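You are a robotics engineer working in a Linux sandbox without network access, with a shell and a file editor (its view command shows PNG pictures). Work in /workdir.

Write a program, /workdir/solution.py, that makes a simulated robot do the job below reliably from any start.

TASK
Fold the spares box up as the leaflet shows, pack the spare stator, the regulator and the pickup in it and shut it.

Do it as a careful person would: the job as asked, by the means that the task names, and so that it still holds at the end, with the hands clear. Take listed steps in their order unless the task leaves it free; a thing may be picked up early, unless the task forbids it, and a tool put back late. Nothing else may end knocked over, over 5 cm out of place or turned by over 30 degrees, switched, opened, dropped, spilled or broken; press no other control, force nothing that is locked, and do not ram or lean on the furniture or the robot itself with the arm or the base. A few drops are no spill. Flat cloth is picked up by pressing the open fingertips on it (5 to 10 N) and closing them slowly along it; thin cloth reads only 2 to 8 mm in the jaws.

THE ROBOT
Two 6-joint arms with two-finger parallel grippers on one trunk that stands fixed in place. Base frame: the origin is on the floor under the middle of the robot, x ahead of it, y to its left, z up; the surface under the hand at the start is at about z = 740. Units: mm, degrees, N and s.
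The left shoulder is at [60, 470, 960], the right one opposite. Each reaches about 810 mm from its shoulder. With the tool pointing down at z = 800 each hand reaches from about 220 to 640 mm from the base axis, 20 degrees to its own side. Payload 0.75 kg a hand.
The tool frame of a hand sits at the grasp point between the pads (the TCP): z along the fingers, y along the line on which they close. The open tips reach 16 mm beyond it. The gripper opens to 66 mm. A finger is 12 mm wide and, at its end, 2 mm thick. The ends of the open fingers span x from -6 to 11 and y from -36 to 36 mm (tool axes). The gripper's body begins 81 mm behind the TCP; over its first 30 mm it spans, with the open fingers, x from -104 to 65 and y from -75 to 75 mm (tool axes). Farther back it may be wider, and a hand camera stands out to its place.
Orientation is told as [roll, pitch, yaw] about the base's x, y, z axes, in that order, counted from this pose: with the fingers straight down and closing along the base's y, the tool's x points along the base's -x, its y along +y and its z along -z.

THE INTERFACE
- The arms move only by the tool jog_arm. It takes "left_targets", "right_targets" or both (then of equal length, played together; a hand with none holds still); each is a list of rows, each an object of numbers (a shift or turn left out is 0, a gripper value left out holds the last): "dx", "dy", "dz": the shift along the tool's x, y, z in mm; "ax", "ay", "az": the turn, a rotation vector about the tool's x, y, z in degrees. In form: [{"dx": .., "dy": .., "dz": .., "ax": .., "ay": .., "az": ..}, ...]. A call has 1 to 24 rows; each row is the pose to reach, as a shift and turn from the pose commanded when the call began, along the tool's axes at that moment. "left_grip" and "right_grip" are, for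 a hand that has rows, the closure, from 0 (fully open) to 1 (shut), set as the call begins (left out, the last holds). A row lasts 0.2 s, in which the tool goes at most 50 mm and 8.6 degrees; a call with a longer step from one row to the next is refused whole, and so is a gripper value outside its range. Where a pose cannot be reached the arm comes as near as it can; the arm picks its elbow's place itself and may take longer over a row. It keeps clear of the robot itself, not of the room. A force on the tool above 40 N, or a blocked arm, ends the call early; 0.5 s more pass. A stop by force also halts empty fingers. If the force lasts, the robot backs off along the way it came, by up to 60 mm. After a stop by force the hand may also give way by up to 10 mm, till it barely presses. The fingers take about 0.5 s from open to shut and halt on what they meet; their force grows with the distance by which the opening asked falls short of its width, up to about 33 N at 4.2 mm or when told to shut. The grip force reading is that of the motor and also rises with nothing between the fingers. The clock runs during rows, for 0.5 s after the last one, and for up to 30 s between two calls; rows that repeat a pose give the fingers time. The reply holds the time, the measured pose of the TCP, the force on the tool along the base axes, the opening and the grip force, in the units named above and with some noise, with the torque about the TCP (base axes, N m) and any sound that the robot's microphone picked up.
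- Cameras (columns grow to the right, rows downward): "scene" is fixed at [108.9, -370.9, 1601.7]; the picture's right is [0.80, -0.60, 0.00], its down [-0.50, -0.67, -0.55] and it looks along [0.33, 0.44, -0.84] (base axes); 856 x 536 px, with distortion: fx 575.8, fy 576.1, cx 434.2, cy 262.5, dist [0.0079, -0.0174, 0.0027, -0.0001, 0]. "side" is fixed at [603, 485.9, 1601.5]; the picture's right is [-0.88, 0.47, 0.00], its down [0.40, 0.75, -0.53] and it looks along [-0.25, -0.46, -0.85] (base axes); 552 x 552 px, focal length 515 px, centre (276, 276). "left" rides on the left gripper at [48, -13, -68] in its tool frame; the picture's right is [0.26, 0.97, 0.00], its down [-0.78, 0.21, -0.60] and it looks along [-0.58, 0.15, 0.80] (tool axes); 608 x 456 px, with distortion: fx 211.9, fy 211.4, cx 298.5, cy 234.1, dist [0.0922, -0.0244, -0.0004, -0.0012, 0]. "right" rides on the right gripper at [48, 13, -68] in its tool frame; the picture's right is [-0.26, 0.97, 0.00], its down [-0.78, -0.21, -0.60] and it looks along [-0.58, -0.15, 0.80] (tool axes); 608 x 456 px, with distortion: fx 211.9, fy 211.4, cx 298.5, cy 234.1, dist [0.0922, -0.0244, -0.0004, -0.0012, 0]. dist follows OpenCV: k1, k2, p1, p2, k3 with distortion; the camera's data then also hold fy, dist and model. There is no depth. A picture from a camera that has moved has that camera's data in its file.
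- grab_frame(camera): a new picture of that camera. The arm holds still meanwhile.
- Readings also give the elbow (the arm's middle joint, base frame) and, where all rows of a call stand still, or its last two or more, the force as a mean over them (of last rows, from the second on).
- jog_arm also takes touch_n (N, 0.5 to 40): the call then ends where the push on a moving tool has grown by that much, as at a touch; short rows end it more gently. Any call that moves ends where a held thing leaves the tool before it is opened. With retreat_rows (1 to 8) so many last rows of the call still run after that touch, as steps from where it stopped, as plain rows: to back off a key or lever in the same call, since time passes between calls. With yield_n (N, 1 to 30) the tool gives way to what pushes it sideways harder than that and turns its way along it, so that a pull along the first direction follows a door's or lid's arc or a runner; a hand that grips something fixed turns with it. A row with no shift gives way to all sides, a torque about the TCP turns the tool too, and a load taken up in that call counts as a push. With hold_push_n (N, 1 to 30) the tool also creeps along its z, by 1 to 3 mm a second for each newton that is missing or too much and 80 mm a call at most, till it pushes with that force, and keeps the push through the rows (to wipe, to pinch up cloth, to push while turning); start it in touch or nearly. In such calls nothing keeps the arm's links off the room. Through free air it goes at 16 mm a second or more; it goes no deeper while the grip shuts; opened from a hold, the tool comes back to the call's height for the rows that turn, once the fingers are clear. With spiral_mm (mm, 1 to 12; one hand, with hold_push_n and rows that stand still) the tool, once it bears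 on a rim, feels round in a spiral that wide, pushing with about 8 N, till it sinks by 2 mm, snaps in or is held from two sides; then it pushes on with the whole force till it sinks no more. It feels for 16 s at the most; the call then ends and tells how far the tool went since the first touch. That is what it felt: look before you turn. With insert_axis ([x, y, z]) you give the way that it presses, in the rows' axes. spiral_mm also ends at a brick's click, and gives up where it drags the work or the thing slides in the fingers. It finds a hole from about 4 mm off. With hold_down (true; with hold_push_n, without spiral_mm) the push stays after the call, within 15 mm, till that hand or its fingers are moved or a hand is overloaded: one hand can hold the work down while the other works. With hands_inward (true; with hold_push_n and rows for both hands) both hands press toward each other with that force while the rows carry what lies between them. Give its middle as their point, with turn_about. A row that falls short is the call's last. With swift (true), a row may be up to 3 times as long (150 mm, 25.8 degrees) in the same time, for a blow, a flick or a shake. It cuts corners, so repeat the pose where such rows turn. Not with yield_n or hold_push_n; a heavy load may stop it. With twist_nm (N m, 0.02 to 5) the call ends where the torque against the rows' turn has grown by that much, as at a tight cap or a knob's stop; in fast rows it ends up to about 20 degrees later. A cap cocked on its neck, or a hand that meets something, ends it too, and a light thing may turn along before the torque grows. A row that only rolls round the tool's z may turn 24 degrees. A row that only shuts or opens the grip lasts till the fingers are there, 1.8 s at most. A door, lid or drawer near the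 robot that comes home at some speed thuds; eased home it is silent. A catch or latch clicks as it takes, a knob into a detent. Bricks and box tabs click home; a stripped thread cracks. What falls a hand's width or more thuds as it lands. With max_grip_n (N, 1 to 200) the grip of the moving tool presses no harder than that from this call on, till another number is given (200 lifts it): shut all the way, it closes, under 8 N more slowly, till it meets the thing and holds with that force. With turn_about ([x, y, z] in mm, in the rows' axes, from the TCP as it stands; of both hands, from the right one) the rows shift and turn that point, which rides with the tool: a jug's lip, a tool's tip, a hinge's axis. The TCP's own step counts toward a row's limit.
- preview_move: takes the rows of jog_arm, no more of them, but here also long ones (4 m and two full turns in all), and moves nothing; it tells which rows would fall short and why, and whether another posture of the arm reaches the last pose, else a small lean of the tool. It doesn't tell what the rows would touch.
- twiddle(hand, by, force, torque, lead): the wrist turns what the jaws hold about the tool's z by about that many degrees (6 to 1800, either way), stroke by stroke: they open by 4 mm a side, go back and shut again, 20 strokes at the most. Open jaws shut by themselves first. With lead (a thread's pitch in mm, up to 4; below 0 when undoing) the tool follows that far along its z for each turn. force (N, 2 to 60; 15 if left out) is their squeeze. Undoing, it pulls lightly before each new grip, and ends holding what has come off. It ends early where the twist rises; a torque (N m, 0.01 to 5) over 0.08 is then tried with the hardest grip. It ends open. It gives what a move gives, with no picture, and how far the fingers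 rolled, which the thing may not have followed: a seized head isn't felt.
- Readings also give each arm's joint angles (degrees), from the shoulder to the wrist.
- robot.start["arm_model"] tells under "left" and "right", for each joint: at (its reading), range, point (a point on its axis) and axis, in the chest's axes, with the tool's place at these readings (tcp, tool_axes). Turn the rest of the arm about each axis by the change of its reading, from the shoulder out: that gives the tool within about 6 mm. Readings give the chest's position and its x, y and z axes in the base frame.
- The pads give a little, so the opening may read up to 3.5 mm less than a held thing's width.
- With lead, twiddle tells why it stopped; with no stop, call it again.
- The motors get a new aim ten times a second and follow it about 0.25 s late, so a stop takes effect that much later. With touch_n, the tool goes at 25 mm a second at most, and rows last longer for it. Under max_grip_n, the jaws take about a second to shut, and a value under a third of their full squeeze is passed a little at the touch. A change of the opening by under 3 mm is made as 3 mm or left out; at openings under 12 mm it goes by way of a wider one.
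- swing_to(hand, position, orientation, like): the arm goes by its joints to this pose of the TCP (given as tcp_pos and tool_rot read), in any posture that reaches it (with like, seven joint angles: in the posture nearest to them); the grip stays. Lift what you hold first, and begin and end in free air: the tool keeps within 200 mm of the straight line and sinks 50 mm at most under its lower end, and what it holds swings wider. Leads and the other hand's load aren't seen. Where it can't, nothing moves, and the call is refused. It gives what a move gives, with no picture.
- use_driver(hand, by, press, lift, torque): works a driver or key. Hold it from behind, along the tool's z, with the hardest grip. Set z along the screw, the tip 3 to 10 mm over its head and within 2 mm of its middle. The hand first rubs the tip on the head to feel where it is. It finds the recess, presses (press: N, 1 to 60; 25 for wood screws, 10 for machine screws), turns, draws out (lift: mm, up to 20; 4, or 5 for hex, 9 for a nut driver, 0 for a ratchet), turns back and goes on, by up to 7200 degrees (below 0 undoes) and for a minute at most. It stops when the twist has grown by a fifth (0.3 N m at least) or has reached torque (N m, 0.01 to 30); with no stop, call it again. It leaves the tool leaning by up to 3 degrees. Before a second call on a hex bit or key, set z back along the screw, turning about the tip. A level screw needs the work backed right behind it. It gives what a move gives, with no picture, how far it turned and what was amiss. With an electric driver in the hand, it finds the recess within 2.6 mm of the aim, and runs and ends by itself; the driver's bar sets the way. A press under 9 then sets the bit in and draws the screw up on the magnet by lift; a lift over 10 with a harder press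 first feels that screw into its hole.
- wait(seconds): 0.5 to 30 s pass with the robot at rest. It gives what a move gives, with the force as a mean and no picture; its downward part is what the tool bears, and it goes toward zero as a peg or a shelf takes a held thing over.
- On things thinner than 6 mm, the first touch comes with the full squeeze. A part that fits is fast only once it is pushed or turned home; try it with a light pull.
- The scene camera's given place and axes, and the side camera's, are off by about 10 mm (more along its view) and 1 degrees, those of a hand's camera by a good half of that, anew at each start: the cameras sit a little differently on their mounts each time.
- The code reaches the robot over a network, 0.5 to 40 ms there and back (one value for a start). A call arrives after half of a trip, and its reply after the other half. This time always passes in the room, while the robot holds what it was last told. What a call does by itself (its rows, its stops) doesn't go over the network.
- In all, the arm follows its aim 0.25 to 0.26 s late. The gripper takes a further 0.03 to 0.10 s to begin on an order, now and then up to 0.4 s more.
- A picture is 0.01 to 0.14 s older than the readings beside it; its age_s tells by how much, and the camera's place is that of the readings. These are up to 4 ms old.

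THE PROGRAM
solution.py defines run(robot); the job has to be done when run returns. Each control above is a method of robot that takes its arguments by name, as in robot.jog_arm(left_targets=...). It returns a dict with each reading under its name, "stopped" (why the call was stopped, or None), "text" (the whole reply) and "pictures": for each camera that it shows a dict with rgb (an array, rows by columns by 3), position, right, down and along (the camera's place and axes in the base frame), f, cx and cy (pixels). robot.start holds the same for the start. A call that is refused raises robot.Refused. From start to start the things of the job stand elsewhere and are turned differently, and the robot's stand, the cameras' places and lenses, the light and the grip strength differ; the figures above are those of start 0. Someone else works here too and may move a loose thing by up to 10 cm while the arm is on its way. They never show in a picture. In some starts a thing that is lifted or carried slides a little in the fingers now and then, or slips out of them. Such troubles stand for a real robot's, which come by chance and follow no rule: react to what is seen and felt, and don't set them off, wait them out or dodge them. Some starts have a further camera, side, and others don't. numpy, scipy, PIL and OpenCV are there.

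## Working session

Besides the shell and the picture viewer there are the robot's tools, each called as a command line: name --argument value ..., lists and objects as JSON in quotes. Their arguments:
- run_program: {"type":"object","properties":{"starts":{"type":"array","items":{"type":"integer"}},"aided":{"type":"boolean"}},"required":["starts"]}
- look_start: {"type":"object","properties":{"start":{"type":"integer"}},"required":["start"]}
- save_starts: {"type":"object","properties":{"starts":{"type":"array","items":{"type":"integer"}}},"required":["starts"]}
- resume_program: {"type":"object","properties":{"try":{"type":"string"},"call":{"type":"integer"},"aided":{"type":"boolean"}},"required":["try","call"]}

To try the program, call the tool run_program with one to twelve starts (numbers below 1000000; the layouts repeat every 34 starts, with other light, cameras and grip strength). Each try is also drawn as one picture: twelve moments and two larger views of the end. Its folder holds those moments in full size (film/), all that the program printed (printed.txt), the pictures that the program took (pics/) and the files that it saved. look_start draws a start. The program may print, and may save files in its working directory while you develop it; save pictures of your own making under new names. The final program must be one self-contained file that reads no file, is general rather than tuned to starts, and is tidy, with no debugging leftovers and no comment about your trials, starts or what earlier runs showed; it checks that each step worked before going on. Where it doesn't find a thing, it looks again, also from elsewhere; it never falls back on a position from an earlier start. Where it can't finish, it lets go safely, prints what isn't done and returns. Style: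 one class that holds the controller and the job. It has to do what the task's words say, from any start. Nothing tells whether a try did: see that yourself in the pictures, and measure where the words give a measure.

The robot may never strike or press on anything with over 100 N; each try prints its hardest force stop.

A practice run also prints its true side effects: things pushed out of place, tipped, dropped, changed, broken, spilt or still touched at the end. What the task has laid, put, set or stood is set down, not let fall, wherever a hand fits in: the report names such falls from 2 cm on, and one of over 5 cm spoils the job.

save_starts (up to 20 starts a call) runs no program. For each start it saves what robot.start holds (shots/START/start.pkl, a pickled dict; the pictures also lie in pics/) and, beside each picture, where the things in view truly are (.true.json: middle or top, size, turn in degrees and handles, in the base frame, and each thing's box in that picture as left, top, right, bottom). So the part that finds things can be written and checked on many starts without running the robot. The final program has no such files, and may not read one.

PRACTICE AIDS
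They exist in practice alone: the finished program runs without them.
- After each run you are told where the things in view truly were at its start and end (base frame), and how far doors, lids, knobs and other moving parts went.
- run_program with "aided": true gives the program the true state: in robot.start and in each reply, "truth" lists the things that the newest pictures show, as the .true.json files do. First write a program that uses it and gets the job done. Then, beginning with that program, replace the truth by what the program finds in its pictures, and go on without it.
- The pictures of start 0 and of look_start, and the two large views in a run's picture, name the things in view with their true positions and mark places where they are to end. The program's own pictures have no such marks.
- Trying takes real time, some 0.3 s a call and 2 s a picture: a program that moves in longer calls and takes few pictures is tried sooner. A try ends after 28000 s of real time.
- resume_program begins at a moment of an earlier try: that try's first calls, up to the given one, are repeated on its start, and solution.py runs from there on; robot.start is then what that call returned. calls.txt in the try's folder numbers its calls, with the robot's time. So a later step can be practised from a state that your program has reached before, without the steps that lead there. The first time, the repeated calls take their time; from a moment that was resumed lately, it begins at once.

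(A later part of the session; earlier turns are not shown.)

```bash
cd /workdir && cat dev/a_head.py dev/b_motion.py
```

```text
"""Folds the spares box from its flat blank, packs the three spares and shuts it.

Units are mm, degrees and N. The box frame has its origin on the table under the middle of the
floor, u across the blank, v along it toward the lid, and z up.
"""
import contextlib
import itertools

import cv2
import numpy as np
from scipy.ndimage import map_coordinates
from scipy.spatial.transform import Rotation


class SparesBoxJob:
    HANDS = ("left", "right")
    TABLE = 740.0
    CARD = 3.0
    TIP = 16.0
    DOWN = np.diag([-1.0, 1.0, -1.0])
    JOINTS = [0, 1, 3, 4, 5, 6]

    # Panels of the blank: parent, a point on the crease, the crease's axis, convex outline.
    PANELS = {
        "floor": (None, None, None, [(-96.5, -76.6), (96.5, -76.6), (96.5, 76.8), (-96.5, 76.8)]),
        "front": ("floor", (0, -76.6), (-1, 0), [(-96, -127.5), (96, -127.5), (96, -76.6), (-96, -76.6)]),
        "top": ("front", (0, -127.5), (-1, 0), [(-93, -134.4), (93, -134.4), (93, -127.5), (-93, -127.5)]),
        "inner": ("top", (0, -134.4), (-1, 0), [(-91, -183.2), (91, -183.2), (93, -134.4), (-93, -134.4)]),
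        "back": ("floor", (0, 76.8), (1, 0), [(-96, 76.8), (96, 76.8), (96, 127.7), (-96, 127.7)]),
        "lid": ("back", (0, 127.7), (1, 0), [(-91.8, 127.7), (91.8, 127.7), (91.8, 271.1), (-91.8, 271.1)]),
        "flap": ("lid", (0, 271.1), (1, 0), [(-87, 271.1), (87, 271.1), (76, 313.3), (-76, 313.3)]),
    }
    for s, mark in ((1, "+"), (-1, "-")):
        for name, parent, point, axis, outline in (
                ("side", "floor", (96.5, 0), (0, -s), [(96.5, -73.2), (147.7, -73.2), (147.7, 73.2), (96.5, 73.2)]),
                ("front ear", "side" + mark, (0, -73.2), (-1, 0),
                 [(99.5, -132), (136, -132), (145.6, -113), (145.6, -73.2), (99.5, -73.2)]),
                ("back ear", "side" + mark, (0, 73.2), (1, 0),
                 [(99.5, 73.2), (145.6, 73.2), (145.6, 113), (136, 132), (99.5, 132)]),
                ("wing", "lid", (91.8, 0), (0, -s),
                 [(91.8, 135), (103, 139), (114, 148), (125, 163), (135, 181), (135, 248.5), (91.8, 264.5)])):
            PANELS[name + mark] = (parent, (s * point[0], point[1]), axis, (np.array(outline) * (s, 1))[::s])
    del s, mark, name, parent, point, axis, outline
    CREASES = list(PANELS)[1:]

    # Parts: outer radius, the turn after which they look the same;
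    # the jaws' opening, the width that they then hold, the tips' height and the grip's distance from
    # the middle; their place in the box and the tool's yaw there.
    PARTS = {
        "stator": {"radius": 40, "period": 45, "open": 44, "held": (18, 34),
                   "height": 9, "offset": 25, "goal": (-38, 2), "yaw": -90},
        "regulator": {"radius": 38, "period": 360, "open": 66, "held": (48, 62),
                      "height": 6, "offset": 0, "goal": (46, 14), "yaw": 0},
        "pickup": {"radius": 28, "period": 180, "open": 66, "held": (15, 58),
                   "height": 7, "offset": 0, "goal": (44, -38), "yaw": -90},
    }

    class Unfinished(Exception):
        """A step that could not be done."""

    class Setback(Exception):
        """A try at a step that went wrong."""

    def __init__(self, robot):
        self.robot = robot
        self.reading = dict(robot.start)
        self.arm = robot.start["arm_model"]
        self.links = {h: self.measure_links(h) for h in self.HANDS}
        self.mount = {h: self.camera_mount(h, robot.start["pictures"][h]) for h in self.HANDS}
        self.fixed_cameras = [c for c in robot.start["pictures"] if c not in self.HANDS]
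        self.setup_model()
        self.setup_motion()
        self.clicks = 0
        self.holds = {}  # how a hand holds the box down
        self.loose = {}  # the creases that the step in hand can change, with their ranges
        self.places = {}  # x, y and yaw of each part
        self.packed = set()
        self.carried = None  # the part in the right hand, and the pose in which it was gripped
        self.edge = self.vacant = None  # the table's near edge, and the spots that are free for a part

    # ------------------------------------------------------------------ geometry

    @staticmethod
    def turn(vector):
        """Rotation matrix of a rotation vector in degrees."""
        x, y, z = np.radians(np.asarray(vector, float))
        return cv2.Rodrigues(np.array([x, y, z]))[0]

    @staticmethod
    def turn_of(matrix):
        return Rotation.from_matrix(matrix).as_rotvec(degrees=True)

    @classmethod
    def tool(cls, yaw, tilt=0.0, toward=0.0):
        """Tool axes: fingers down, turned by yaw, then tilted so that they point toward an azimuth."""
        a = np.radians(toward)
        return cls.turn([tilt * np.sin(a), -tilt * np.cos(a), 0]) @ cls.turn([0, 0, yaw]) @ cls.DOWN

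    def forward(self, hand, q):
        """TCP, tool axes, joint axes and joint places for the six joint angles q."""
        model = self.arm[hand]
        rot, shift, axes, points = np.eye(3), np.array([0.0, 0.0, 960.0]), [], []
        for angle, j in zip(q, self.JOINTS):
            axis, point = np.array(model["axis"][j]), np.array(model["point"][j])
            axes.append(rot @ axis)
            points.append(rot @ point + shift)
            step = self.turn(axis / np.linalg.norm(axis) * (angle - model["at"][j]))
            shift = shift + rot @ (point - step @ point)
            rot = rot @ step
        return rot @ model["tcp"] + shift, rot @ np.array(model["tool_axes"]).T, np.array(axes), np.array(points)

    def jacobian(self, hand, q):
        p, R, axes, points = self.forward(hand, q)
        return p, R, np.vstack([np.radians(np.cross(axes, p - points).T), axes.T])

    def measure_links(self, hand):
        """The shoulder's place, the links' lengths and the arm's axes with all joints at zero."""
        tcp, axes, joint_axes, points = self.forward(hand, np.zeros(6))
        upper, fore = points[2] - points[1], points[4] - points[2]
        return {"shoulder": points[1], "upper": np.linalg.norm(upper), "fore": np.linalg.norm(fore),
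                "hand": np.linalg.norm(tcp - points[4]), "axes": axes,
                "signs": np.round(joint_axes[np.arange(6), [2, 1, 1, 2, 1, 2]]),
                "lean": np.degrees([np.arctan2(upper[0], upper[2]), np.arctan2(fore[0], fore[2])]),
                "limits": np.array(self.arm[hand]["range"])[self.JOINTS]}

    def inverse(self, hand, pose, near=None):
        """Joint angles for a pose, and the room in degrees that the tightest joint has left."""
        links = self.links[hand]
        wrist = pose[0] - links["hand"] * pose[1][:, 2] - links["shoulder"]
        a, b, span = links["upper"], links["fore"], np.linalg.norm(wrist)
        reach = min(span, a + b - 0.01)
        azimuth = np.degrees(np.arctan2(wrist[1], wrist[0]))
        upper = np.degrees(np.arccos(wrist[2] / span) - np.arccos((a * a + reach * reach - b * b) / (2 * a * reach)))
        bend = np.degrees(np.arccos((reach * reach - a * a - b * b) / (2 * a * b)))
        shoulder, pitch = upper - links["lean"][0], upper + bend - links["lean"][1]
        rest = (self.turn([0, 0, azimuth]) @ self.turn([0, pitch, 0])).T @ pose[1] @ links["axes"].T
        flex = np.degrees(np.arccos(np.clip(rest[2, 2], -1, 1)))
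        roll, spin = np.degrees([np.arctan2(rest[1, 2], rest[0, 2]), np.arctan2(rest[2, 1], -rest[2, 0])])
        options = [(np.array([azimuth, shoulder, pitch - shoulder, roll + flip, flex * (1 - flip / 90), spin + flip])
                    * links["signs"] + 180) % 360 - 180 for flip in (0, 180)]
        if near is None:
            q = min(options, key=lambda q: abs(q[3]) + 100 * (q[4] < 0))
        else:
            q = min((near + (q - near + 180) % 360 - 180 for q in options), key=lambda q: np.abs(q - near).sum())
        return q, min(np.min(q - links["limits"][:, 0]), np.min(links["limits"][:, 1] - q), (a + b - 8 - span) / 2)

    def joints(self, hand):
        return np.array(self.reading[hand + "_joint angles"])[self.JOINTS]

    def read_pose(self, hand):
        rot = Rotation.from_euler("xyz", self.reading[hand + "_tool_rot"], degrees=True).as_matrix()
        return np.array(self.reading[hand + "_tcp_pos"], float), rot @ self.DOWN

    def corrected(self, hand, pose, q, offsets):
        """The pose to which the joints' offsets carry a pose that is read at the angles q."""
        p0, R0 = self.forward(hand, q)[:2]
        p1, R1 = self.forward(hand, q + offsets)[:2]
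        return pose[0] + p1 - p0, R1 @ R0.T @ pose[1]

    def pose(self, hand):
        """Where the TCP truly is."""
        return self.corrected(hand, self.read_pose(hand), self.joints(hand), self.state[self.slot[hand]][:6])

    # ------------------------------------------------------------------ motion

    STIFFNESS = np.radians([60.0, 200.0, 190.0, 15.0, 60.0, 10.0])  # N m a degree

    def setup_motion(self):
        """Each joint trails its command by a sag, and by a play against the way that it last went."""
        self.command = {h: self.read_pose(h) for h in self.HANDS}
        self.aim = {h: self.joints(h) for h in self.HANDS}
        self.way = {h: np.zeros(6) for h in self.HANDS}
        self.push = {h: np.zeros(3) for h in self.HANDS}
        self.shut_jaws = {h: False for h in self.HANDS}
        self.trail = {h: np.zeros((6, 2)) for h in self.HANDS}
        self.trail_cov = {h: np.tile(np.diag([0.3, 0.1]) ** 2, (6, 1, 1)) for h in self.HANDS}

    def between(self, a, b, share):
        return a[0] + share * (b[0] - a[0]), self.turn(share * self.turn_of(b[1] @ a[1].T)) @ a[1]

    def gap(self, a, b):
        """Shift and turn from pose a to pose b."""
        return np.r_[b[0] - a[0], self.turn_of(b[1] @ a[1].T)]

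    def note(self, reply):
        self.reading.update(reply)
        self.clicks += str(reply.get("heard")).count("click")
        return reply

    def offsets(self, hand):
        return self.state[self.slot[hand][:6]]

    def aimed(self, hand):
        """The true pose at which the hand was last aimed."""
        return self.forward(hand, self.aim[hand] + self.offsets(hand))[:2]

    def lead(self, hand, q, way, push):
        """By how much the command has to lie ahead of the angles q to get there and push."""
        p, _, J = self.jacobian(hand, q)
        out = np.linalg.norm((p - self.links[hand]["shoulder"])[:2]) / 500
        sag = np.array([0, 0.25 - 0.6 * out ** 2, 0, 0, 0, 0]) + self.trail[hand][:, 0]
        play = np.array([0.35, 0.3 + 0.5 * out ** 2, 0.42, 0.1, 0.12, 0.3]) + self.trail[hand][:, 1]
        return sag + np.maximum(play, 0) * way + np.degrees(J[:3].T) @ push / 1000 / self.STIFFNESS

    def send(self, rows, **options):
        """Plays rows of poses, as the readings would show them."""
        targets = {}
        for hand, poses in rows.items():
            p0, R0 = self.command[hand]
            steps = [np.r_[R0.T @ (p - p0), self.turn_of(R0.T @ R)].tolist() for p, R in poses]
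            targets[hand + "_targets"] = [dict(zip(("dx", "dy", "dz", "ax", "ay", "az"), s)) for s in steps]
        self.shut_jaws.update({h: options[h + "_grip"] == 1 for h in rows if h + "_grip" in options})
        reply = self.note(self.robot.jog_arm(**targets, **options))
        done = not reply["stopped"] and "short" not in reply["text"]
        if done:
            self.command.update({hand: poses[-1] for hand, poses in rows.items()})
            return
        for hand in self.HANDS:
            self.command[hand], self.aim[hand] = self.read_pose(hand), self.joints(hand)
            self.way[hand], self.push[hand] = np.zeros(6), np.zeros(3)
            self.trail_cov[hand][:, 0, 0] += 0.5
        raise self.Setback(reply["stopped"] or "a pose was out of reach")

    def drive(self, courses, push=None, free=False, rest=0, **options):
        """Leads the joints through rows of angles. With free, what they miss by is taken as friction."""
        rows = {}
        for hand, course in courses.items():
            force = np.asarray((push or {}).get(hand, np.zeros(3)), float)
            forces = force if force.ndim == 2 else [force] * len(course)
            rows[hand] = []
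            for q, force in zip(course, forces):
                step = q - self.aim[hand]
                self.way[hand] = np.clip(self.way[hand] + step / 0.04, -1, 1)
                self.trail_cov[hand][:, 0, 0] += 0.001 * np.abs(step[:3]).sum()
                self.aim[hand], self.push[hand] = q, force
                rows[hand].append(self.forward(hand, q + self.lead(hand, q, self.way[hand], force))[:2])
        rows = self.subdivide({h: self.command[h] for h in rows}, rows, 49, 8.4)
        rows = {hand: poses + poses[-1:] * rest for hand, poses in rows.items()}
        for first in range(0, len(next(iter(rows.values()))), 24):
            self.send({hand: poses[first:first + 24] for hand, poses in rows.items()}, **options)
        for hand in courses if free else ():
            for j, miss in enumerate(self.joint_miss(hand)):
                H, P = np.array([1, self.way[hand][j]]), self.trail_cov[hand][j] + np.diag([0.06, 0.02]) ** 2
                gain = P @ H / (H @ P @ H + 0.05 ** 2)
                self.trail[hand][j] = np.clip(self.trail[hand][j] + gain * miss, (-2, -0.4), (2, 0.4))
                self.trail_cov[hand][j] = P - np.outer(gain, H @ P)

    def joint_miss(self, hand):
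        return self.aim[hand] - self.joints(hand)

    def subdivide(self, starts, paths, step, turn):
        """Cuts paths of equal length into rows of at most step mm and turn degrees."""
        rows = {hand: [] for hand in paths}
        for k in range(len(next(iter(paths.values())))):
            ends = {h: (path[k - 1] if k else starts[h], path[k]) for h, path in paths.items()}
            gaps = [self.gap(*pair) for pair in ends.values()]
            count = max(max(np.linalg.norm(g[:3]) / step, np.linalg.norm(g[3:]) / turn, 0.1) for g in gaps)
            count = int(np.ceil(count))
            for hand, pair in ends.items():
                rows[hand] += [self.between(*pair, (i + 1) / count) for i in range(count)]
        return rows

    def solve(self, hand, pose, near=None):
        q, room = self.inverse(hand, pose, near)
        if room < 0:
            raise self.Setback(f"the {hand} arm can't reach {np.round(pose[0])}")
        return q

    def move(self, paths, step=8.0, **options):
        """Moves hands along straight lines through true poses, step mm a row."""
        courses = {}
        for hand, poses in self.subdivide({h: self.aimed(h) for h in paths}, paths, step, 5).items():
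            q, courses[hand] = self.aim[hand] + self.offsets(hand), []
            for pose in poses:
                q = self.solve(hand, pose, q)
                courses[hand].append(q - self.offsets(hand))
        self.drive(courses, **options)

    def travel(self, targets, **options):
        """Moves hands through free air by their joints, easing in at the end."""
        ends = {h: self.solve(h, pose) - self.offsets(h) for h, pose in targets.items()}
        count = int(max(np.max(np.abs(ends[h] - self.aim[h]) / (3, 3, 4, 7, 6, 7.5)) for h in ends)) + 1
        shares = np.r_[np.arange(1, count), count - 0.4, count - 0.1, count] / count
        courses = {h: [self.aim[h] + s * (q - self.aim[h]) for s in shares] for h, q in ends.items()}
        self.drive(courses, free=True, **options)

    def rise(self, hand, height):
        """Lifts a hand straight up till its fingertips are that far over the table."""
        self.holds.pop(hand, None)
        p, R = self.pose(hand)
        lift = self.TABLE + height - p[2] - self.TIP * R[2, 2]
        if lift > 5:
            self.move({hand: [(p + (0, 0, 5), R), (p + (0, 0, lift), R)]}, step=25)

    def park(self, hand, R=None):
        """Takes a hand out of the other's way, and there turns it about to suit the tool axes R."""
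        self.rise(hand, 90)
        spot = np.array([350.0, 300.0 if hand == "left" else -300.0, self.TABLE + 190])
        for axes in (self.aimed(hand)[1], R):
            if axes is not None:
                pose = spot, self.tool(np.degrees(np.arctan2(-axes[0, 1], axes[1, 1])))
                if np.linalg.norm(self.gap(self.aimed(hand), pose)) > 15:
                    self.travel({hand: pose})

    def approach(self, hand, pose, height=90):
        """Brings a hand to a pose from straight above."""
        lift = max(0, self.TABLE + height - pose[0][2] - self.TIP * pose[1][2, 2])
        above = pose[0] + (0, 0, lift), pose[1]
        gap = self.gap(self.aimed(hand), above)
        if np.linalg.norm(gap[3:]) > 100:
            self.park(hand, pose[1])
        if np.linalg.norm(gap[:2]) > 30 or np.linalg.norm(gap[3:]) > 12:
            self.rise(hand, height)
            self.travel({hand: above})
        if np.linalg.norm(self.gap(self.aimed(hand), pose)) > 0.1:
            self.move({hand: [pose]}, step=20, free=True)

    def miss(self, hand):
        """From where the fingertips are to where they were aimed."""
        (p0, R0), (p1, R1) = self.pose(hand), self.aimed(hand)
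        return p1 - p0 + self.TIP * (R1[:, 2] - R0[:, 2])

    def effort(self, hand):
        """The force with which the hand pushes, from how far its joints are held off their aim."""
        give = np.degrees(self.jacobian(hand, self.aim[hand])[2][:3].T) / 1000 / self.STIFFNESS[:, None]
        return self.push[hand] + np.linalg.lstsq(give, self.joint_miss(hand), rcond=None)[0]

    def settle(self, *hands, within=1.0):
        """Corrects the command until hands in free air are where they were aimed."""
        for _ in range(4):
            hands = [h for h in hands if np.linalg.norm(self.miss(h)) > within]
            if not hands:
                return True
            for hand in hands:
                miss = self.joint_miss(hand)
                self.way[hand] = np.where(np.abs(miss) > (0.07, 0.07, 0.1, 0.3, 0.2, 0.6), np.sign(miss), self.way[hand])
            self.drive({h: [self.aim[h]] for h in hands}, free=True)
        return False

    def synchronise(self, hand):
        """Tells the arm its pose in absolute terms, so that its command is exactly known."""
        p, R = self.read_pose(hand)
        orientation = Rotation.from_matrix(R @ self.DOWN).as_euler("xyz", degrees=True)
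        self.note(self.robot.swing_to(hand=hand, position=p.tolist(), orientation=orientation.tolist(),
                                      like=list(self.reading[hand + "_joint angles"])))
        self.command[hand], self.aim[hand] = (p, R), self.joints(hand)

    def grip(self, hand, width, **options):
        closure = {hand + "_grip": float(np.clip(1 - width / 66.0, 0, 1))}
        self.send({hand: [self.command[hand]]}, **closure, **options)

    def level_frame(self):
        return self.box_frame()[0], self.turn([0, 0, self.state[self.slot["box"][5]]])

    def at(self, point, R, side=0.0):
        """The TCP pose that puts the fingertip at y = side on a point, both given in the box frame."""
        origin, axes = self.level_frame()
        return origin + axes @ (np.asarray(point, float) - R @ (3, side, self.TIP)), axes @ R

    def tip(self, hand, side=0.0):
        """Where the fingertip at y = side is in the box frame."""
        (p, R), (origin, axes) = self.pose(hand), self.level_frame()
        return axes.T @ (p + R @ (3, side, self.TIP) - origin)

    def force(self, vector):
        """A force given in the box frame, along the base's axes."""
        return np.asarray(vector, float) @ self.level_frame()[1].T
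```

```bash
cd /workdir && cat dev/c_vision.py dev/cc_parts.py
```

```text
    # ------------------------------------------------------------------ model and pictures

    def setup_model(self):
        """The estimated state: each arm's and camera's errors, the box's pose and its creases."""
        spreads = {h: [1.2, 1.2, 1.2, 2.5, 2.5, 2.5, 6, 6, 6, 0.5, 0.5, 0.5] for h in self.HANDS}
        spreads.update({c: [12, 12, 12, 0.9, 0.9, 0.9] for c in self.fixed_cameras})
        spreads["box"] = [30, 30, 0.05, 0.02, 0.02, 8]
        spreads["creases"] = [0.05] * len(self.CREASES)
        ends = np.cumsum([len(s) for s in spreads.values()])
        self.slot = {k: np.arange(e - len(s), e) for (k, s), e in zip(spreads.items(), ends)}
        self.slot.update(zip(self.CREASES, self.slot["creases"]), place=self.slot["box"][[0, 1, 5]])
        self.state = np.zeros(ends[-1])
        self.cov = np.diag(np.concatenate(list(spreads.values())) ** 2)
        self.state[self.slot["box"][2]] = self.TABLE
        self.faces, marks = {}, []
        for index, (name, panel) in enumerate(self.PANELS.items()):
            corners = np.array(panel[3], float)
            faces = [(0, 0, 1, self.CARD), (0, 0, -1, 0)]
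            for a, b in zip(corners, np.roll(corners, -1, 0)):
                length = np.linalg.norm(b - a)
                t = (b - a) / length
                faces.append((t[1], -t[0], 0, t[1] * a[0] - t[0] * a[1]))
                if length > 9:
                    for s in np.linspace(3, length - 3, max(2, int(length / 5))):
                        marks += [(index, *(a + t * s), z, *t, 0) for z in (0, self.CARD)]
            self.faces[name] = np.array(faces, float)
        self.marks = np.array(marks)

    def box_frame(self, state=None):
        box = (self.state if state is None else state)[self.slot["box"]]
        return box[:3].copy(), self.turn([0, 0, box[5]]) @ self.turn([box[3], box[4], 0])

    def panel_frames(self, state=None):
        """For each panel the shift and turn from the flat blank's coordinates to the base frame."""
        state = self.state if state is None else state
        frames = {"floor": self.box_frame(state)}
        for name in self.CREASES:
            parent, point, axis, _ = self.PANELS[name]
            p, R = frames[parent]
            fold = self.turn(np.r_[axis, 0] * state[self.slot[name]])
            point = np.r_[point, self.CARD / 2]
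            frames[name] = p + R @ (point - fold @ point), R @ fold
        return frames

    def place_marks(self, marks, state):
        frames = list(self.panel_frames(state).values())
        index = marks[:, 0].astype(int)
        p, R = np.array([f[0] for f in frames])[index], np.array([f[1] for f in frames])[index]
        return p + np.einsum("nij,nj->ni", R, marks[:, 1:4]), np.einsum("nij,nj->ni", R, marks[:, 4:7])

    def camera_mount(self, hand, picture):
        R = self.read_pose(hand)[1]
        axes = np.array([picture["right"], picture["down"], picture["along"]]).T
        return np.array([47.5, -12.7 if hand == "left" else 12.7, -68.0]), R.T @ axes

    def prepare(self, camera, picture):
        """Adds to a picture the arm's posture and the channels in which the card stands out."""
        view = dict(picture, camera=camera)
        view["axes"] = np.array([picture["right"], picture["down"], picture["along"]], float).T
        if camera in self.HANDS:
            view["q"], view["width"] = self.joints(camera), self.reading[camera + "_width"]
        rgb = cv2.GaussianBlur(picture["rgb"].astype(np.float32), (0, 0), 0.7)
        light, spread = rgb.mean(2), np.ptp(rgb, axis=2) / (rgb.mean(2) + 1)
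        pale = (spread < 0.25) & (light < 250)
        white = np.median(rgb[pale & (light >= np.percentile(light[pale], 80))], axis=0)
        view["colour"] = rgb = rgb / np.maximum(white, 0.8 * np.percentile(light, 98) * white / white.mean())
        view["light"] = rgb.mean(2)
        view["warm"] = warm = (rgb[..., 0] - rgb[..., 2]) / (rgb.sum(2) + 0.12)
        view["kind"] = np.select([(warm > 0.08) & (view["light"] > 0.1), warm < -0.1,
                                  (np.abs(warm) < 0.06) & (view["light"] > 0.42)], [1, -1, 0], 2).astype(np.int8)
        return view

    def grab(self, camera):
        return self.prepare(camera, self.robot.grab_frame(camera=camera)["pictures"][camera])

    def camera_pose(self, view, state=None, jitter=np.zeros(6)):
        """Where the camera of a view truly was."""
        errors = (self.state if state is None else state)[self.slot[view["camera"]]]
        if view["camera"] not in self.HANDS:
            return view["position"] + errors[:3], self.turn(errors[3:]) @ view["axes"]
        shift, axes = self.mount[view["camera"]]
        R = view["axes"] @ axes.T
        p, R = self.corrected(view["camera"], (view["position"] - R @ shift, R), view["q"], errors[:6])
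        R = self.turn(jitter[3:]) @ R
        return p + jitter[:3] + R @ (shift + errors[6:9]), R @ self.turn(errors[9:]) @ axes

    @staticmethod
    def project(view, eye, points):
        c = (points - eye[0]) @ eye[1]
        depth = np.maximum(c[..., 2], 1e-3)
        x, y = c[..., 0] / depth, c[..., 1] / depth
        k1, k2, p1, p2, k3 = view.get("dist", np.zeros(5))
        r = np.minimum(x * x + y * y, 3.5)
        g = 1 + r * (k1 + r * (k2 + r * k3))
        return np.stack([view["f"] * (x * g + 2 * p1 * x * y + p2 * (r + 2 * x * x)) + view["cx"] - 0.5,
                         view.get("fy", view["f"]) * (y * g + p1 * (r + 2 * y * y) + 2 * p2 * x * y)
                         + view["cy"] - 0.5], -1)

    @staticmethod
    def rays(view, eye, pixels):
        K = np.array([[view["f"], 0, view["cx"] - 0.5], [0, view.get("fy", view["f"]), view["cy"] - 0.5], [0, 0, 1]])
        flat = cv2.undistortPoints(np.asarray(pixels, float).reshape(-1, 1, 2), K,
                                   np.asarray(view.get("dist", np.zeros(5)), float))[:, 0]
        return np.c_[flat, np.ones(len(flat))] @ eye[1].T

    @staticmethod
    def sample(image, pixels, outside=0.0):
        return map_coordinates(image, [pixels[..., 1], pixels[..., 0]], order=1, cval=outside)

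    def cast(self, frames, origin, rays):
        """What each ray meets first: 1 for plain card, -1 for its blue outside, 0 for nothing; and how far off."""
        label, nearest = np.zeros(len(rays)), np.full(len(rays), np.inf)
        for name, (p, R) in frames.items():
            faces = self.faces[name]
            normals = faces[:, :3] @ R.T
            slope = rays @ normals.T + 1e-12
            t = (faces[:, 3] - normals @ (origin - p)) / slope
            entry = np.where(slope < 0, t, -np.inf)
            near = entry.max(1)
            hit = (near < np.where(slope > 0, t, np.inf).min(1)) & (near > 0) & (near < nearest)
            nearest[hit] = near[hit]
            label[hit] = np.where(entry[hit].argmax(1) == 1, -1, 1)
        return label, nearest

    def find_edges(self, view, state, jitter, reach):
        """Matches the model's visible colour edges to the picture, searching up to reach mm to both sides."""
        eye = self.camera_pose(view, state, jitter)
        points, tangents = self.place_marks(self.marks, state)
        pixel = self.project(view, eye, points)
        depth = (points - eye[0]) @ eye[1][:, 2]
        along = self.project(view, eye, points + tangents) - pixel
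        size = np.linalg.norm(along, axis=1) + 1e-9
        keep = (depth > 25) & np.all((pixel > 4) & (pixel < np.array(view["warm"].shape[::-1]) - 5), 1)
        keep &= size * depth / view["f"] > 0.15
        index = np.flatnonzero(keep)
        pixel, depth = pixel[index], depth[index]
        normal = along[index, ::-1] * (1, -1) / size[index, None]
        if not len(index):
            return index, pixel, normal, depth, 0
        probes = pixel[:, None] + normal[:, None] * np.array([-3, -0.3, 0.3, 3])[:, None]
        label, far = self.cast(self.panel_frames(state), eye[0], self.rays(view, eye, probes))
        label, far = label.reshape(-1, 4), far.reshape(-1, 4)
        keep = (label[:, 0] == label[:, 1]) & (label[:, 2] == label[:, 3]) & (label[:, 1] != label[:, 2])
        keep &= far[:, 1:3].min(1) > depth - 4
        index, pixel, normal, depth, label = index[keep], pixel[keep], normal[keep], depth[keep], label[keep]
        if not len(index):
            return index, pixel, normal, depth, 0
        limit = np.clip(reach * view["f"] / depth, 2.5, 45)[:, None]
        steps = np.arange(-np.ceil(limit.max()) - 3, np.ceil(limit.max()) + 3.1, 0.5)
        line = pixel[:, None] + normal[:, None] * steps[:, None]
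        warm, light = self.sample(view["warm"], line), self.sample(view["light"], line)
        plausible = {1: (warm > 0.07) & (light > 0.1), 0: (np.abs(warm) < 0.08) & (light > 0.42), -1: warm < -0.09}
        before, after = (sum((label[:, k] == key)[:, None] & mask for key, mask in plausible.items()) for k in (1, 2))
        rise = (warm[:, 8:-4] + warm[:, 10:-2] - warm[:, 2:-10] - warm[:, 4:-8]) / 2
        steps = steps[6:-6]
        score = rise * np.sign(label[:, 2] - label[:, 1])[:, None]
        gated = score * before[:, :-12] * after[:, 12:] * (np.abs(steps) <= limit) * (1 - 0.4 * np.abs(steps) / limit)
        best = gated.argmax(1)
        peak = score[np.arange(len(best)), best][:, None]
        weight = np.clip(score - 0.6 * peak, 0, None) * (np.abs(np.arange(len(steps)) - best[:, None]) < 6)
        shift = (weight * steps).sum(1) / (weight.sum(1) + 1e-9)
        found = gated.max(1) > 0.025
        open_to_view = (light[:, len(light[0]) // 2 - 6] > 0.25) | (light[:, len(light[0]) // 2 + 6] > 0.25) | found
        return (index[found], (pixel + normal * shift[:, None])[found], normal[found], depth[found],
                int(open_to_view.sum()))

    def fit(self, views, reaches=(12, 8, 5, 3, 2, 1.5), guess=None):
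        """Refines the state on the views. Returns it with its covariance and the edges that agree."""
        n = len(self.state)
        jitters = np.tile([0.7, 0.7, 0.7, 0.25, 0.25, 0.25], len(views))
        prior = np.zeros((n + len(jitters),) * 2)
        prior[:n, :n] = np.linalg.inv(self.cov)
        prior[n:, n:] = np.diag(jitters ** -2.0)
        mean = np.r_[self.state, 0 * jitters]
        x = np.r_[self.state if guess is None else guess, 0 * jitters]
        for reach in reaches:
            terms = []
            for k, view in enumerate(views):
                own = np.arange(n + 6 * k, n + 6 * k + 6)
                index, target, normal, depth, seen = self.find_edges(view, x[:n], x[own], reach)
                terms.append((view, own, self.marks[index], target, normal, depth, seen))
            agree = np.zeros(len(self.PANELS))
            for repeat in range(2):
                info, pull = prior.copy(), prior @ (mean - x)
                for view, own, marks, target, normal, depth, _ in terms:
                    if len(marks) < 6:
                        continue
                    eye, points = self.camera_pose(view, x[:n], x[own]), self.place_marks(marks, x[:n])[0]
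                    miss = np.sum((self.project(view, eye, points) - target) * normal, 1)
                    J = np.zeros((len(miss), len(x)))
                    for j in np.r_[self.slot[view["camera"]], own, self.slot["box"], self.slot["creases"]]:
                        y = x.copy()
                        y[j] += 0.05
                        if self.slot["box"][0] <= j < n:
                            moved = self.project(view, eye, self.place_marks(marks, y[:n])[0])
                        else:
                            moved = self.project(view, self.camera_pose(view, y[:n], y[own]), points)
                        J[:, j] = (np.sum((moved - target) * normal, 1) - miss) / 0.05
                    pixels_per_mm = view["f"] / depth
                    scale = np.maximum(0.7, 0.3 * reach * pixels_per_mm)
                    weight = 1 / (1 + (miss / scale) ** 2) ** 2 / (1.0 + pixels_per_mm ** 2)
                    info += J.T @ (J * weight[:, None])
                    pull -= J.T @ (weight * miss)
                    if repeat:
                        np.add.at(agree, marks[np.abs(miss) < np.maximum(1, pixels_per_mm), 0].astype(int), 1)
                x = x + np.linalg.solve(info, pull)
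        return {"state": x[:n], "cov": np.linalg.inv(info)[:n, :n], "agree": dict(zip(self.PANELS, agree)),
                "count": agree.sum(), "share": agree.sum() / max(1, sum(t[-1] for t in terms))}

    def scan(self, views, states):
        """For each of some states, the area in square centimetres over which the views show its colours."""
        poses = [self.panel_frames(state) for state in states]
        moving = [n for n in self.PANELS if any(not np.allclose(f[n][1], poses[0][n][1])
                                                or not np.allclose(f[n][0], poses[0][n][0]) for f in poses)]
        corners = np.array([f[n][0] + f[n][1] @ (*c, 1.5) for f in poses for n in moving for c in self.PANELS[n][3]])
        scores = np.zeros(len(states))
        for view in views:
            eye = self.camera_pose(view)
            ahead = corners[(corners - eye[0]) @ eye[1][:, 2] > 20]
            if len(ahead) < 3:
                continue
            pixels, size = self.project(view, eye, ahead), np.array(view["kind"].shape[::-1]) - 1
            low, high = np.clip(pixels.min(0), 0, size).astype(int), np.clip(pixels.max(0), 0, size).astype(int)
            step = int(np.sqrt(np.prod(high - low) / 2500)) + 1
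            grid = np.mgrid[low[0]:high[0]:step, low[1]:high[1]:step].reshape(2, -1).T
            kind = view["kind"][grid[:, 1], grid[:, 0]]
            grid, kind = grid[kind != 2], kind[kind != 2]
            if len(grid) < 20:
                continue
            rays = self.rays(view, eye, grid)
            behind, limit = self.cast({n: f for n, f in poses[0].items() if n not in moving}, eye[0], rays)
            area = (step * np.median((ahead - eye[0]) @ eye[1][:, 2]) / view["f"] / 10) ** 2
            for k, frames in enumerate(poses):
                label, far = self.cast({n: frames[n] for n in moving}, eye[0], rays)
                scores[k] += area * np.sum(np.where(far < limit, label, behind) == kind)
        return scores

    def varied(self, slots, values):
        """Copies of the state with other values in some slots."""
        states = np.tile(self.state, (len(values), 1))
        states[:, np.atleast_1d(slots)] = np.reshape(values, (len(values), -1))
        return states

    def accept(self, result):
        self.state, self.cov = result["state"], result["cov"]

    def loosen(self, slots, spreads):
        """Forgets what was known about some of the state, down to the given spreads."""
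        slots = np.atleast_1d(slots)
        self.cov[slots, :] = self.cov[:, slots] = 0
        self.cov[slots, slots] = np.square(spreads)

    def table_map(self, view, xs, ys, height=0.0):
        """Pixels of a grid of points over the table."""
        points = np.stack(np.broadcast_arrays(xs[None], ys[:, None], self.TABLE + height), -1)
        return self.project(view, self.camera_pose(view), points)

    def search_box(self, views, yaws):
        """Finds the box anywhere on the table by its outline. Returns its x, y and yaw."""
        xs, ys = np.arange(-200, 1100, 5.0), np.arange(-750, 900, 5.0)
        votes = []
        for view in views:
            pixels = self.table_map(view, xs, ys)
            warm, light = self.sample(view["warm"], pixels), self.sample(view["light"], pixels)
            card = (warm > 0.1) & (light > 0.2) | (warm < -0.2)
            votes.append(np.float32(card) - ((np.abs(warm) < 0.06) & (light > 0.5)))
        eyes, best = [self.camera_pose(view)[0] for view in views], (-np.inf,)
        for state in self.varied(self.slot["box"][5], yaws):
            frames, total = self.panel_frames(state), 0
            for eye, vote in zip(eyes, votes):
                shape, height = np.zeros((151, 151), np.uint8), eye[2] - self.TABLE
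                for name, (p, R) in frames.items():
                    rays = p + np.array(self.PANELS[name][3]) @ R[:, :2].T - eye
                    corners = eye + rays * height / np.maximum(-rays[:, 2:], 0.7 * height) - frames["floor"][0]
                    cv2.fillConvexPoly(shape, np.round((corners[:, :2] / 5 + 75) * 16).astype(np.int32), 1, shift=4)
                template = 2.0 * shape - cv2.dilate(shape, np.ones((11, 11), np.uint8))
                total = total + cv2.matchTemplate(vote, template.astype(np.float32), cv2.TM_CCORR)
            _, score, _, (i, j) = cv2.minMaxLoc(total)
            best = max(best, (score, xs[i + 75], ys[j + 75], state[self.slot["box"][5]]))
        return np.array(best[1:])

    def fingertip_pixels(self, view):
        """The corners of the two open fingertips nearest to the camera, in its picture."""
        hand = view["camera"]
        dark = cv2.morphologyEx((view["light"] < 0.3).astype(np.uint8), cv2.MORPH_OPEN, np.ones((2, 2), np.uint8))
        labels = cv2.connectedComponents(dark)[1]
        found = []
        for side in (-1, 1):
            tip, behind = self.project(view, self.mount[hand], np.array([[6, 33 * side, 16.0], [6, 46 * side, -12]]))
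            x, y = behind.astype(int)
            patch = labels[y - 10:y + 25, x - 15:x + 15]
            if not patch.any():
                return None
            pixels = np.argwhere(labels == np.bincount(patch[patch > 0]).argmax())[:, ::-1]
            pixels = pixels[np.linalg.norm(pixels - tip, axis=1) < 70]
            if len(pixels) < 100:
                return None
            outward = (tip - behind) / np.linalg.norm(tip - behind) + (0, -0.9)
            found.append(pixels[np.argsort(pixels @ outward)[-2:]].mean(0))
        return np.array(found)

    def calibrate_mount(self, view):
        """Sets the camera's place on the hand from the open fingertips that it shows."""
        hand, pixels = view["camera"], self.fingertip_pixels(view)
        if pixels is None:
            return False
        half = self.reading[hand + "_width"] / 2 + 1
        tips = np.array([[7.5, -half, self.TIP], [7.5, half, self.TIP]])
        slots, (shift, axes) = self.slot[hand][6:], self.mount[hand]

        def predict(errors):
            return self.project(view, (shift + errors[:3], self.turn(errors[3:]) @ axes), tips).ravel()

        state = self.state
        for _ in range(4):
            J = np.zeros((4, len(state)))
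            J[:, slots] = np.array([predict(state[slots] + d) - predict(state[slots]) for d in np.eye(6) * 0.1]).T * 10
            miss = pixels.ravel() - predict(state[slots]) + J @ (state - self.state)
            spread = J @ self.cov @ J.T + np.eye(4)
            gain = self.cov @ J.T @ np.linalg.inv(spread)
            state = self.state + gain @ miss
        if miss @ np.linalg.solve(spread, miss) > 30:
            return False
        self.state, self.cov = state, self.cov - gain @ J @ self.cov
        return True


    # ------------------------------------------------------------------ seeing the parts and the table

    @classmethod
    def solids(cls, part):
        """A part as upright prisms, lowest first: outline, foot, top, and the colours of sides and top."""
        def block(x, y, width, depth):
            return np.array([(-1, -1), (1, -1), (1, 1), (-1, 1)]) * (width / 2, depth / 2) + (x, y)

        def disc(radius):
            return radius * np.array([cls.turn([0, 0, a])[:2, 0] for a in range(0, 360, 15)])

        if part == "stator":
            poles = [block(32, 0, 14, 19) @ cls.turn([0, 0, a])[:2, :2] for a in range(0, 360, 45)]
            return ([(disc(27), 0, 22, 0.13, 0.13)] + [(pole, 0, 22, 0.2, 0.16) for pole in poles]
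                    + [(disc(19), 18, 18, 0.45, 0.45), (disc(13), 18, 18, None, None)])
        if part == "regulator":
            return ([(block(0, 5, 56, 44), 0, 8, 0.55, 0.45), (block(0, -23, 23, 12), 1, 15, 0.15, 0.15)]
                    + [(block(8.2 * k, 5.5, 2.5, 45), 8, 22, 0.5, 0.5) for k in range(-3, 4)]
                    + [(block(8.2 * k, 5.5, 2.8, 45), 22, 22, 1.0, 1.0) for k in range(-3, 4)])
        brass = (0.6, 0.56, 0.28)
        return [(block(0, 0, 52, 18), 0, 2, brass, brass), (block(0, 0, 24, 22), 2, 21, 0.15, 0.15)]

    def clear_map(self, view, xs, ys, height):
        """A view's colours over a grid on the table, and where the view is clear of its own fingers."""
        pixels = self.table_map(view, xs, ys, height).astype(np.float32)
        valid = np.all((pixels > 1) & (pixels < np.array(view["light"].shape[::-1]) - 2), -1)
        if view["camera"] in self.HANDS:
            eye = self.camera_pose(view)
            points = np.stack(np.broadcast_arrays(xs[None], ys[:, None], self.TABLE + height), -1)
            rays = (points - eye[0]) @ eye[1]
            valid &= np.linalg.norm(rays[..., :2], axis=-1) < 1.8 * rays[..., 2]
            (shift, axes), errors = self.mount[view["camera"]], self.state[self.slot[view["camera"]][6:]]
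            x, y, z = np.moveaxis(rays @ (self.turn(errors[3:]) @ axes).T, -1, 0)
            ahead, beside, behind = shift + errors[:3] - (11, 0, self.TIP)
            passes_at = beside + y / np.maximum(z / -behind, -x / (ahead + 30))
            valid &= (x * behind < z * ahead) | (np.abs(passes_at) < view["width"] / 2 - 2) & (x > -1.3 * z)
        return cv2.remap(view["colour"].astype(np.float32), pixels[..., 0], pixels[..., 1], cv2.INTER_LINEAR), valid

    def parts_map(self, view, xs, ys):
        """A map at the parts' height, where it is clear, and where it shows neither card nor a packed part."""
        image, valid = self.clear_map(view, xs, ys, 12)
        red, green, blue = np.moveaxis(image + 0.01, -1, 0)
        card = valid & (red > 1.22 * blue)
        if card.sum() > 1500:
            card &= green < red * (np.median(green[card] / red[card]) + 0.09)
            plain = cv2.morphologyEx(np.uint8(valid & ~card & (blue < 1.6 * red)), cv2.MORPH_OPEN, np.ones((3, 3))) > 0
        else:
            plain = valid.copy()
        for part in self.packed:
            x, y, _ = self.places[part]
            plain &= np.hypot(xs[None] - x, ys[:, None] - y) > self.PARTS[part]["radius"] + 1
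        return image, valid, plain

    def draw_part(self, part, yaw, shine, eye, ground, shadow, half):
        """A part with its shadow as a camera at eye, counted from the part's foot, maps it on the table."""
        def fill(corners, colour):
            hull = cv2.convexHull(np.round((corners + half) * 32).astype(np.int32))
            cv2.fillConvexPoly(image, hull, np.broadcast_to(colour, 3).tolist(), shift=4)

        def seen(outline, z):
            return eye[:2] + (outline @ turn - eye[:2]) * (eye[2] - 12) / (eye[2] - z)

        image, turn = np.tile(np.float32(ground), (4 * half + 1, 4 * half + 1, 1)), self.turn([0, 0, -yaw])[:2, :2]
        solids = self.solids(part)
        fill(seen(np.vstack([solid[0] for solid in solids if solid[2] > 5]), 0), shadow * ground)
        image = cv2.blur(cv2.blur(image, (25, 25)), (25, 25))
        for outline, foot, top, *colours in solids:
            for corners, colour in zip((np.r_[seen(outline, foot), seen(outline, top)], seen(outline, top)), colours):
                fill(corners, np.minimum(shine * np.array(colour), 1.05) if colour else shadow ** 2 * ground)
        return cv2.GaussianBlur(image, (0, 0), 0.8 + eye @ eye / eye[2] / 170)[::2, ::2]

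    def match_part(self, view, part, spot, reach):
        """The likeness, x, y and yaw of a part that lies within reach of a spot."""
        half = self.PARTS[part]["radius"] + 12
        grid = np.arange(-half - reach, half + reach + 1.0)
        image, valid, plain = self.parts_map(view, spot[0] + grid, spot[1] + grid)
        if valid[reach:-reach, reach:-reach].mean() < 0.8 or plain.sum() < 300:
            return 0.0, *spot[:2], 0.0
        if self.floor_under(spot) > self.TABLE:
            ground, shadow = np.array([0.62, 0.48, 0.34]), 1.0
        else:
            ground, shadow = np.median(image[plain & (image.mean(2) >= np.median(image[plain].mean(1)))], axis=0), 0.5
        image[~plain] = ground
        eye = self.camera_pose(view)[0]

        def with_detail(picture):
            return picture, picture - cv2.GaussianBlur(picture, (0, 0), 5)

        def match(x, y, yaw, shine):
            template = self.draw_part(part, yaw, shine, eye - (x, y, self.TABLE), ground, shadow, half)
            scores = [cv2.matchTemplate(*pair, cv2.TM_CCOEFF_NORMED) for pair in zip(layers, with_detail(template))]
            _, score, _, (i, j) = cv2.minMaxLoc(sum(scores) / 2)
            contrast = image[j:j + len(template), i:i + len(template)].std((0, 1)).mean() / template.std((0, 1)).mean()
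            score -= 0.3 * max(0, abs(np.log(contrast + 0.01)) - 0.3)
            return float(score), spot[0] + i - reach, spot[1] + j - reach, yaw

        layers = with_detail(image)
        _, x, y, yaw = max(match(*spot[:2], yaw, 1.25) for yaw in range(0, self.PARTS[part]["period"], 10))
        return max(match(x, y, yaw + turn, shine) for turn in range(-6, 7, 2) for shine in (0.9, 1.25, 1.7))

    def spot_parts(self, view):
        """Matches the parts with the dark spots of a view. Yields a part, its likeness, x, y and yaw."""
        xs, ys = np.arange(200, 720, 2.0), np.arange(-650, 400, 2.0)
        image, valid, plain = self.parts_map(view, xs, ys)
        light = np.where(plain, image.max(2), np.percentile(image.max(2)[valid], 70))
        ground = cv2.medianBlur(np.clip(200 * light, 0, 255).astype(np.uint8), 71) / 200
        dark = cv2.GaussianBlur(np.clip(0.88 - light / (ground + 0.01), 0, 0.25) * (ground > 0.4), (0, 0), 7)
        near = valid & (np.hypot(xs[None] - view["position"][0], ys[:, None] - view["position"][1]) < 330)
        peaks = np.argwhere((dark == cv2.dilate(dark, np.ones((25, 25)))) & (dark > 0.025) & near)
        for (j, i), part in itertools.product(sorted(peaks, key=lambda peak: -dark[tuple(peak)])[:8], self.PARTS):
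            yield part, self.match_part(view, part, (xs[i], ys[j]), 24)

    @staticmethod
    def assign(matches):
        """Gives each part its best match, the clearest first, and no two the same spot."""
        found = {}
        for part, match in sorted(matches, key=lambda entry: -entry[1][0]):
            if part not in found and all(np.hypot(match[1] - m[1], match[2] - m[2]) > 40 for m in found.values()):
                found[part] = match
        return found

    def map_table(self, views):
        """Finds the table's near edge, and the spots at the right where a part can be set aside."""
        xs, ys = np.arange(120, 660, 2.0), np.arange(-460, 60, 2.0)
        maps = [self.clear_map(view, xs, ys, 0) for view in views]
        white = np.any([valid & (np.ptp(image, axis=2) < 0.16 * image.mean(2)) & (image.mean(2) > 0.4)
                        for image, valid in maps], 0)
        blank = np.zeros(white.shape, np.uint8)
        for name, (p, R) in self.panel_frames().items():
            corners = (p + np.array(self.PANELS[name][3]) @ R[:, :2].T)[:, :2] - (xs[0], ys[0])
            cv2.fillConvexPoly(blank, np.round(corners / 2).astype(np.int32), 1)
        bare = (cv2.dilate(blank, np.ones((21, 21), np.uint8)) == 0) & (ys > -310)[:, None]
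        steps = np.zeros((2, len(xs) - 8))
        for image, valid in maps:
            near, far, both = image[:, :-8], image[:, 8:], (valid & bare)[:, :-8] & (valid & bare)[:, 8:]
            lows = np.min([image[:, k:k - 8].mean(2) for k in range(8)], 0)
            change = np.maximum(np.abs(far - near).max(2), far.mean(2) - lows) / (far.mean(2) + 0.05)
            steps += [((change > 0.13) & both).sum(0), both.sum(0)]
        stepped = (steps[0] > 0.75 * steps[1]) & (steps[1] > 20) & (xs[4:-4] < 360)
        self.edge = xs[:-8][stepped].max(initial=150) + 2
        inside = cv2.distanceTransform(np.uint8(np.pad(white & (xs > self.edge), 1)), cv2.DIST_L2, 3)[1:-1, 1:-1] * 2
        spots = [(x, y, inside[j, i]) for i, x in enumerate(xs) for j, y in enumerate(ys) if i % 5 == j % 5 == 0
                 and x > 290 and y < -245 and np.hypot(x - 60, y + 470) < 565]
        spots = np.array(spots)
        self.vacant = spots[spots[:, 2] >= min(48, np.percentile(spots[:, 2], 90)), :2]
```

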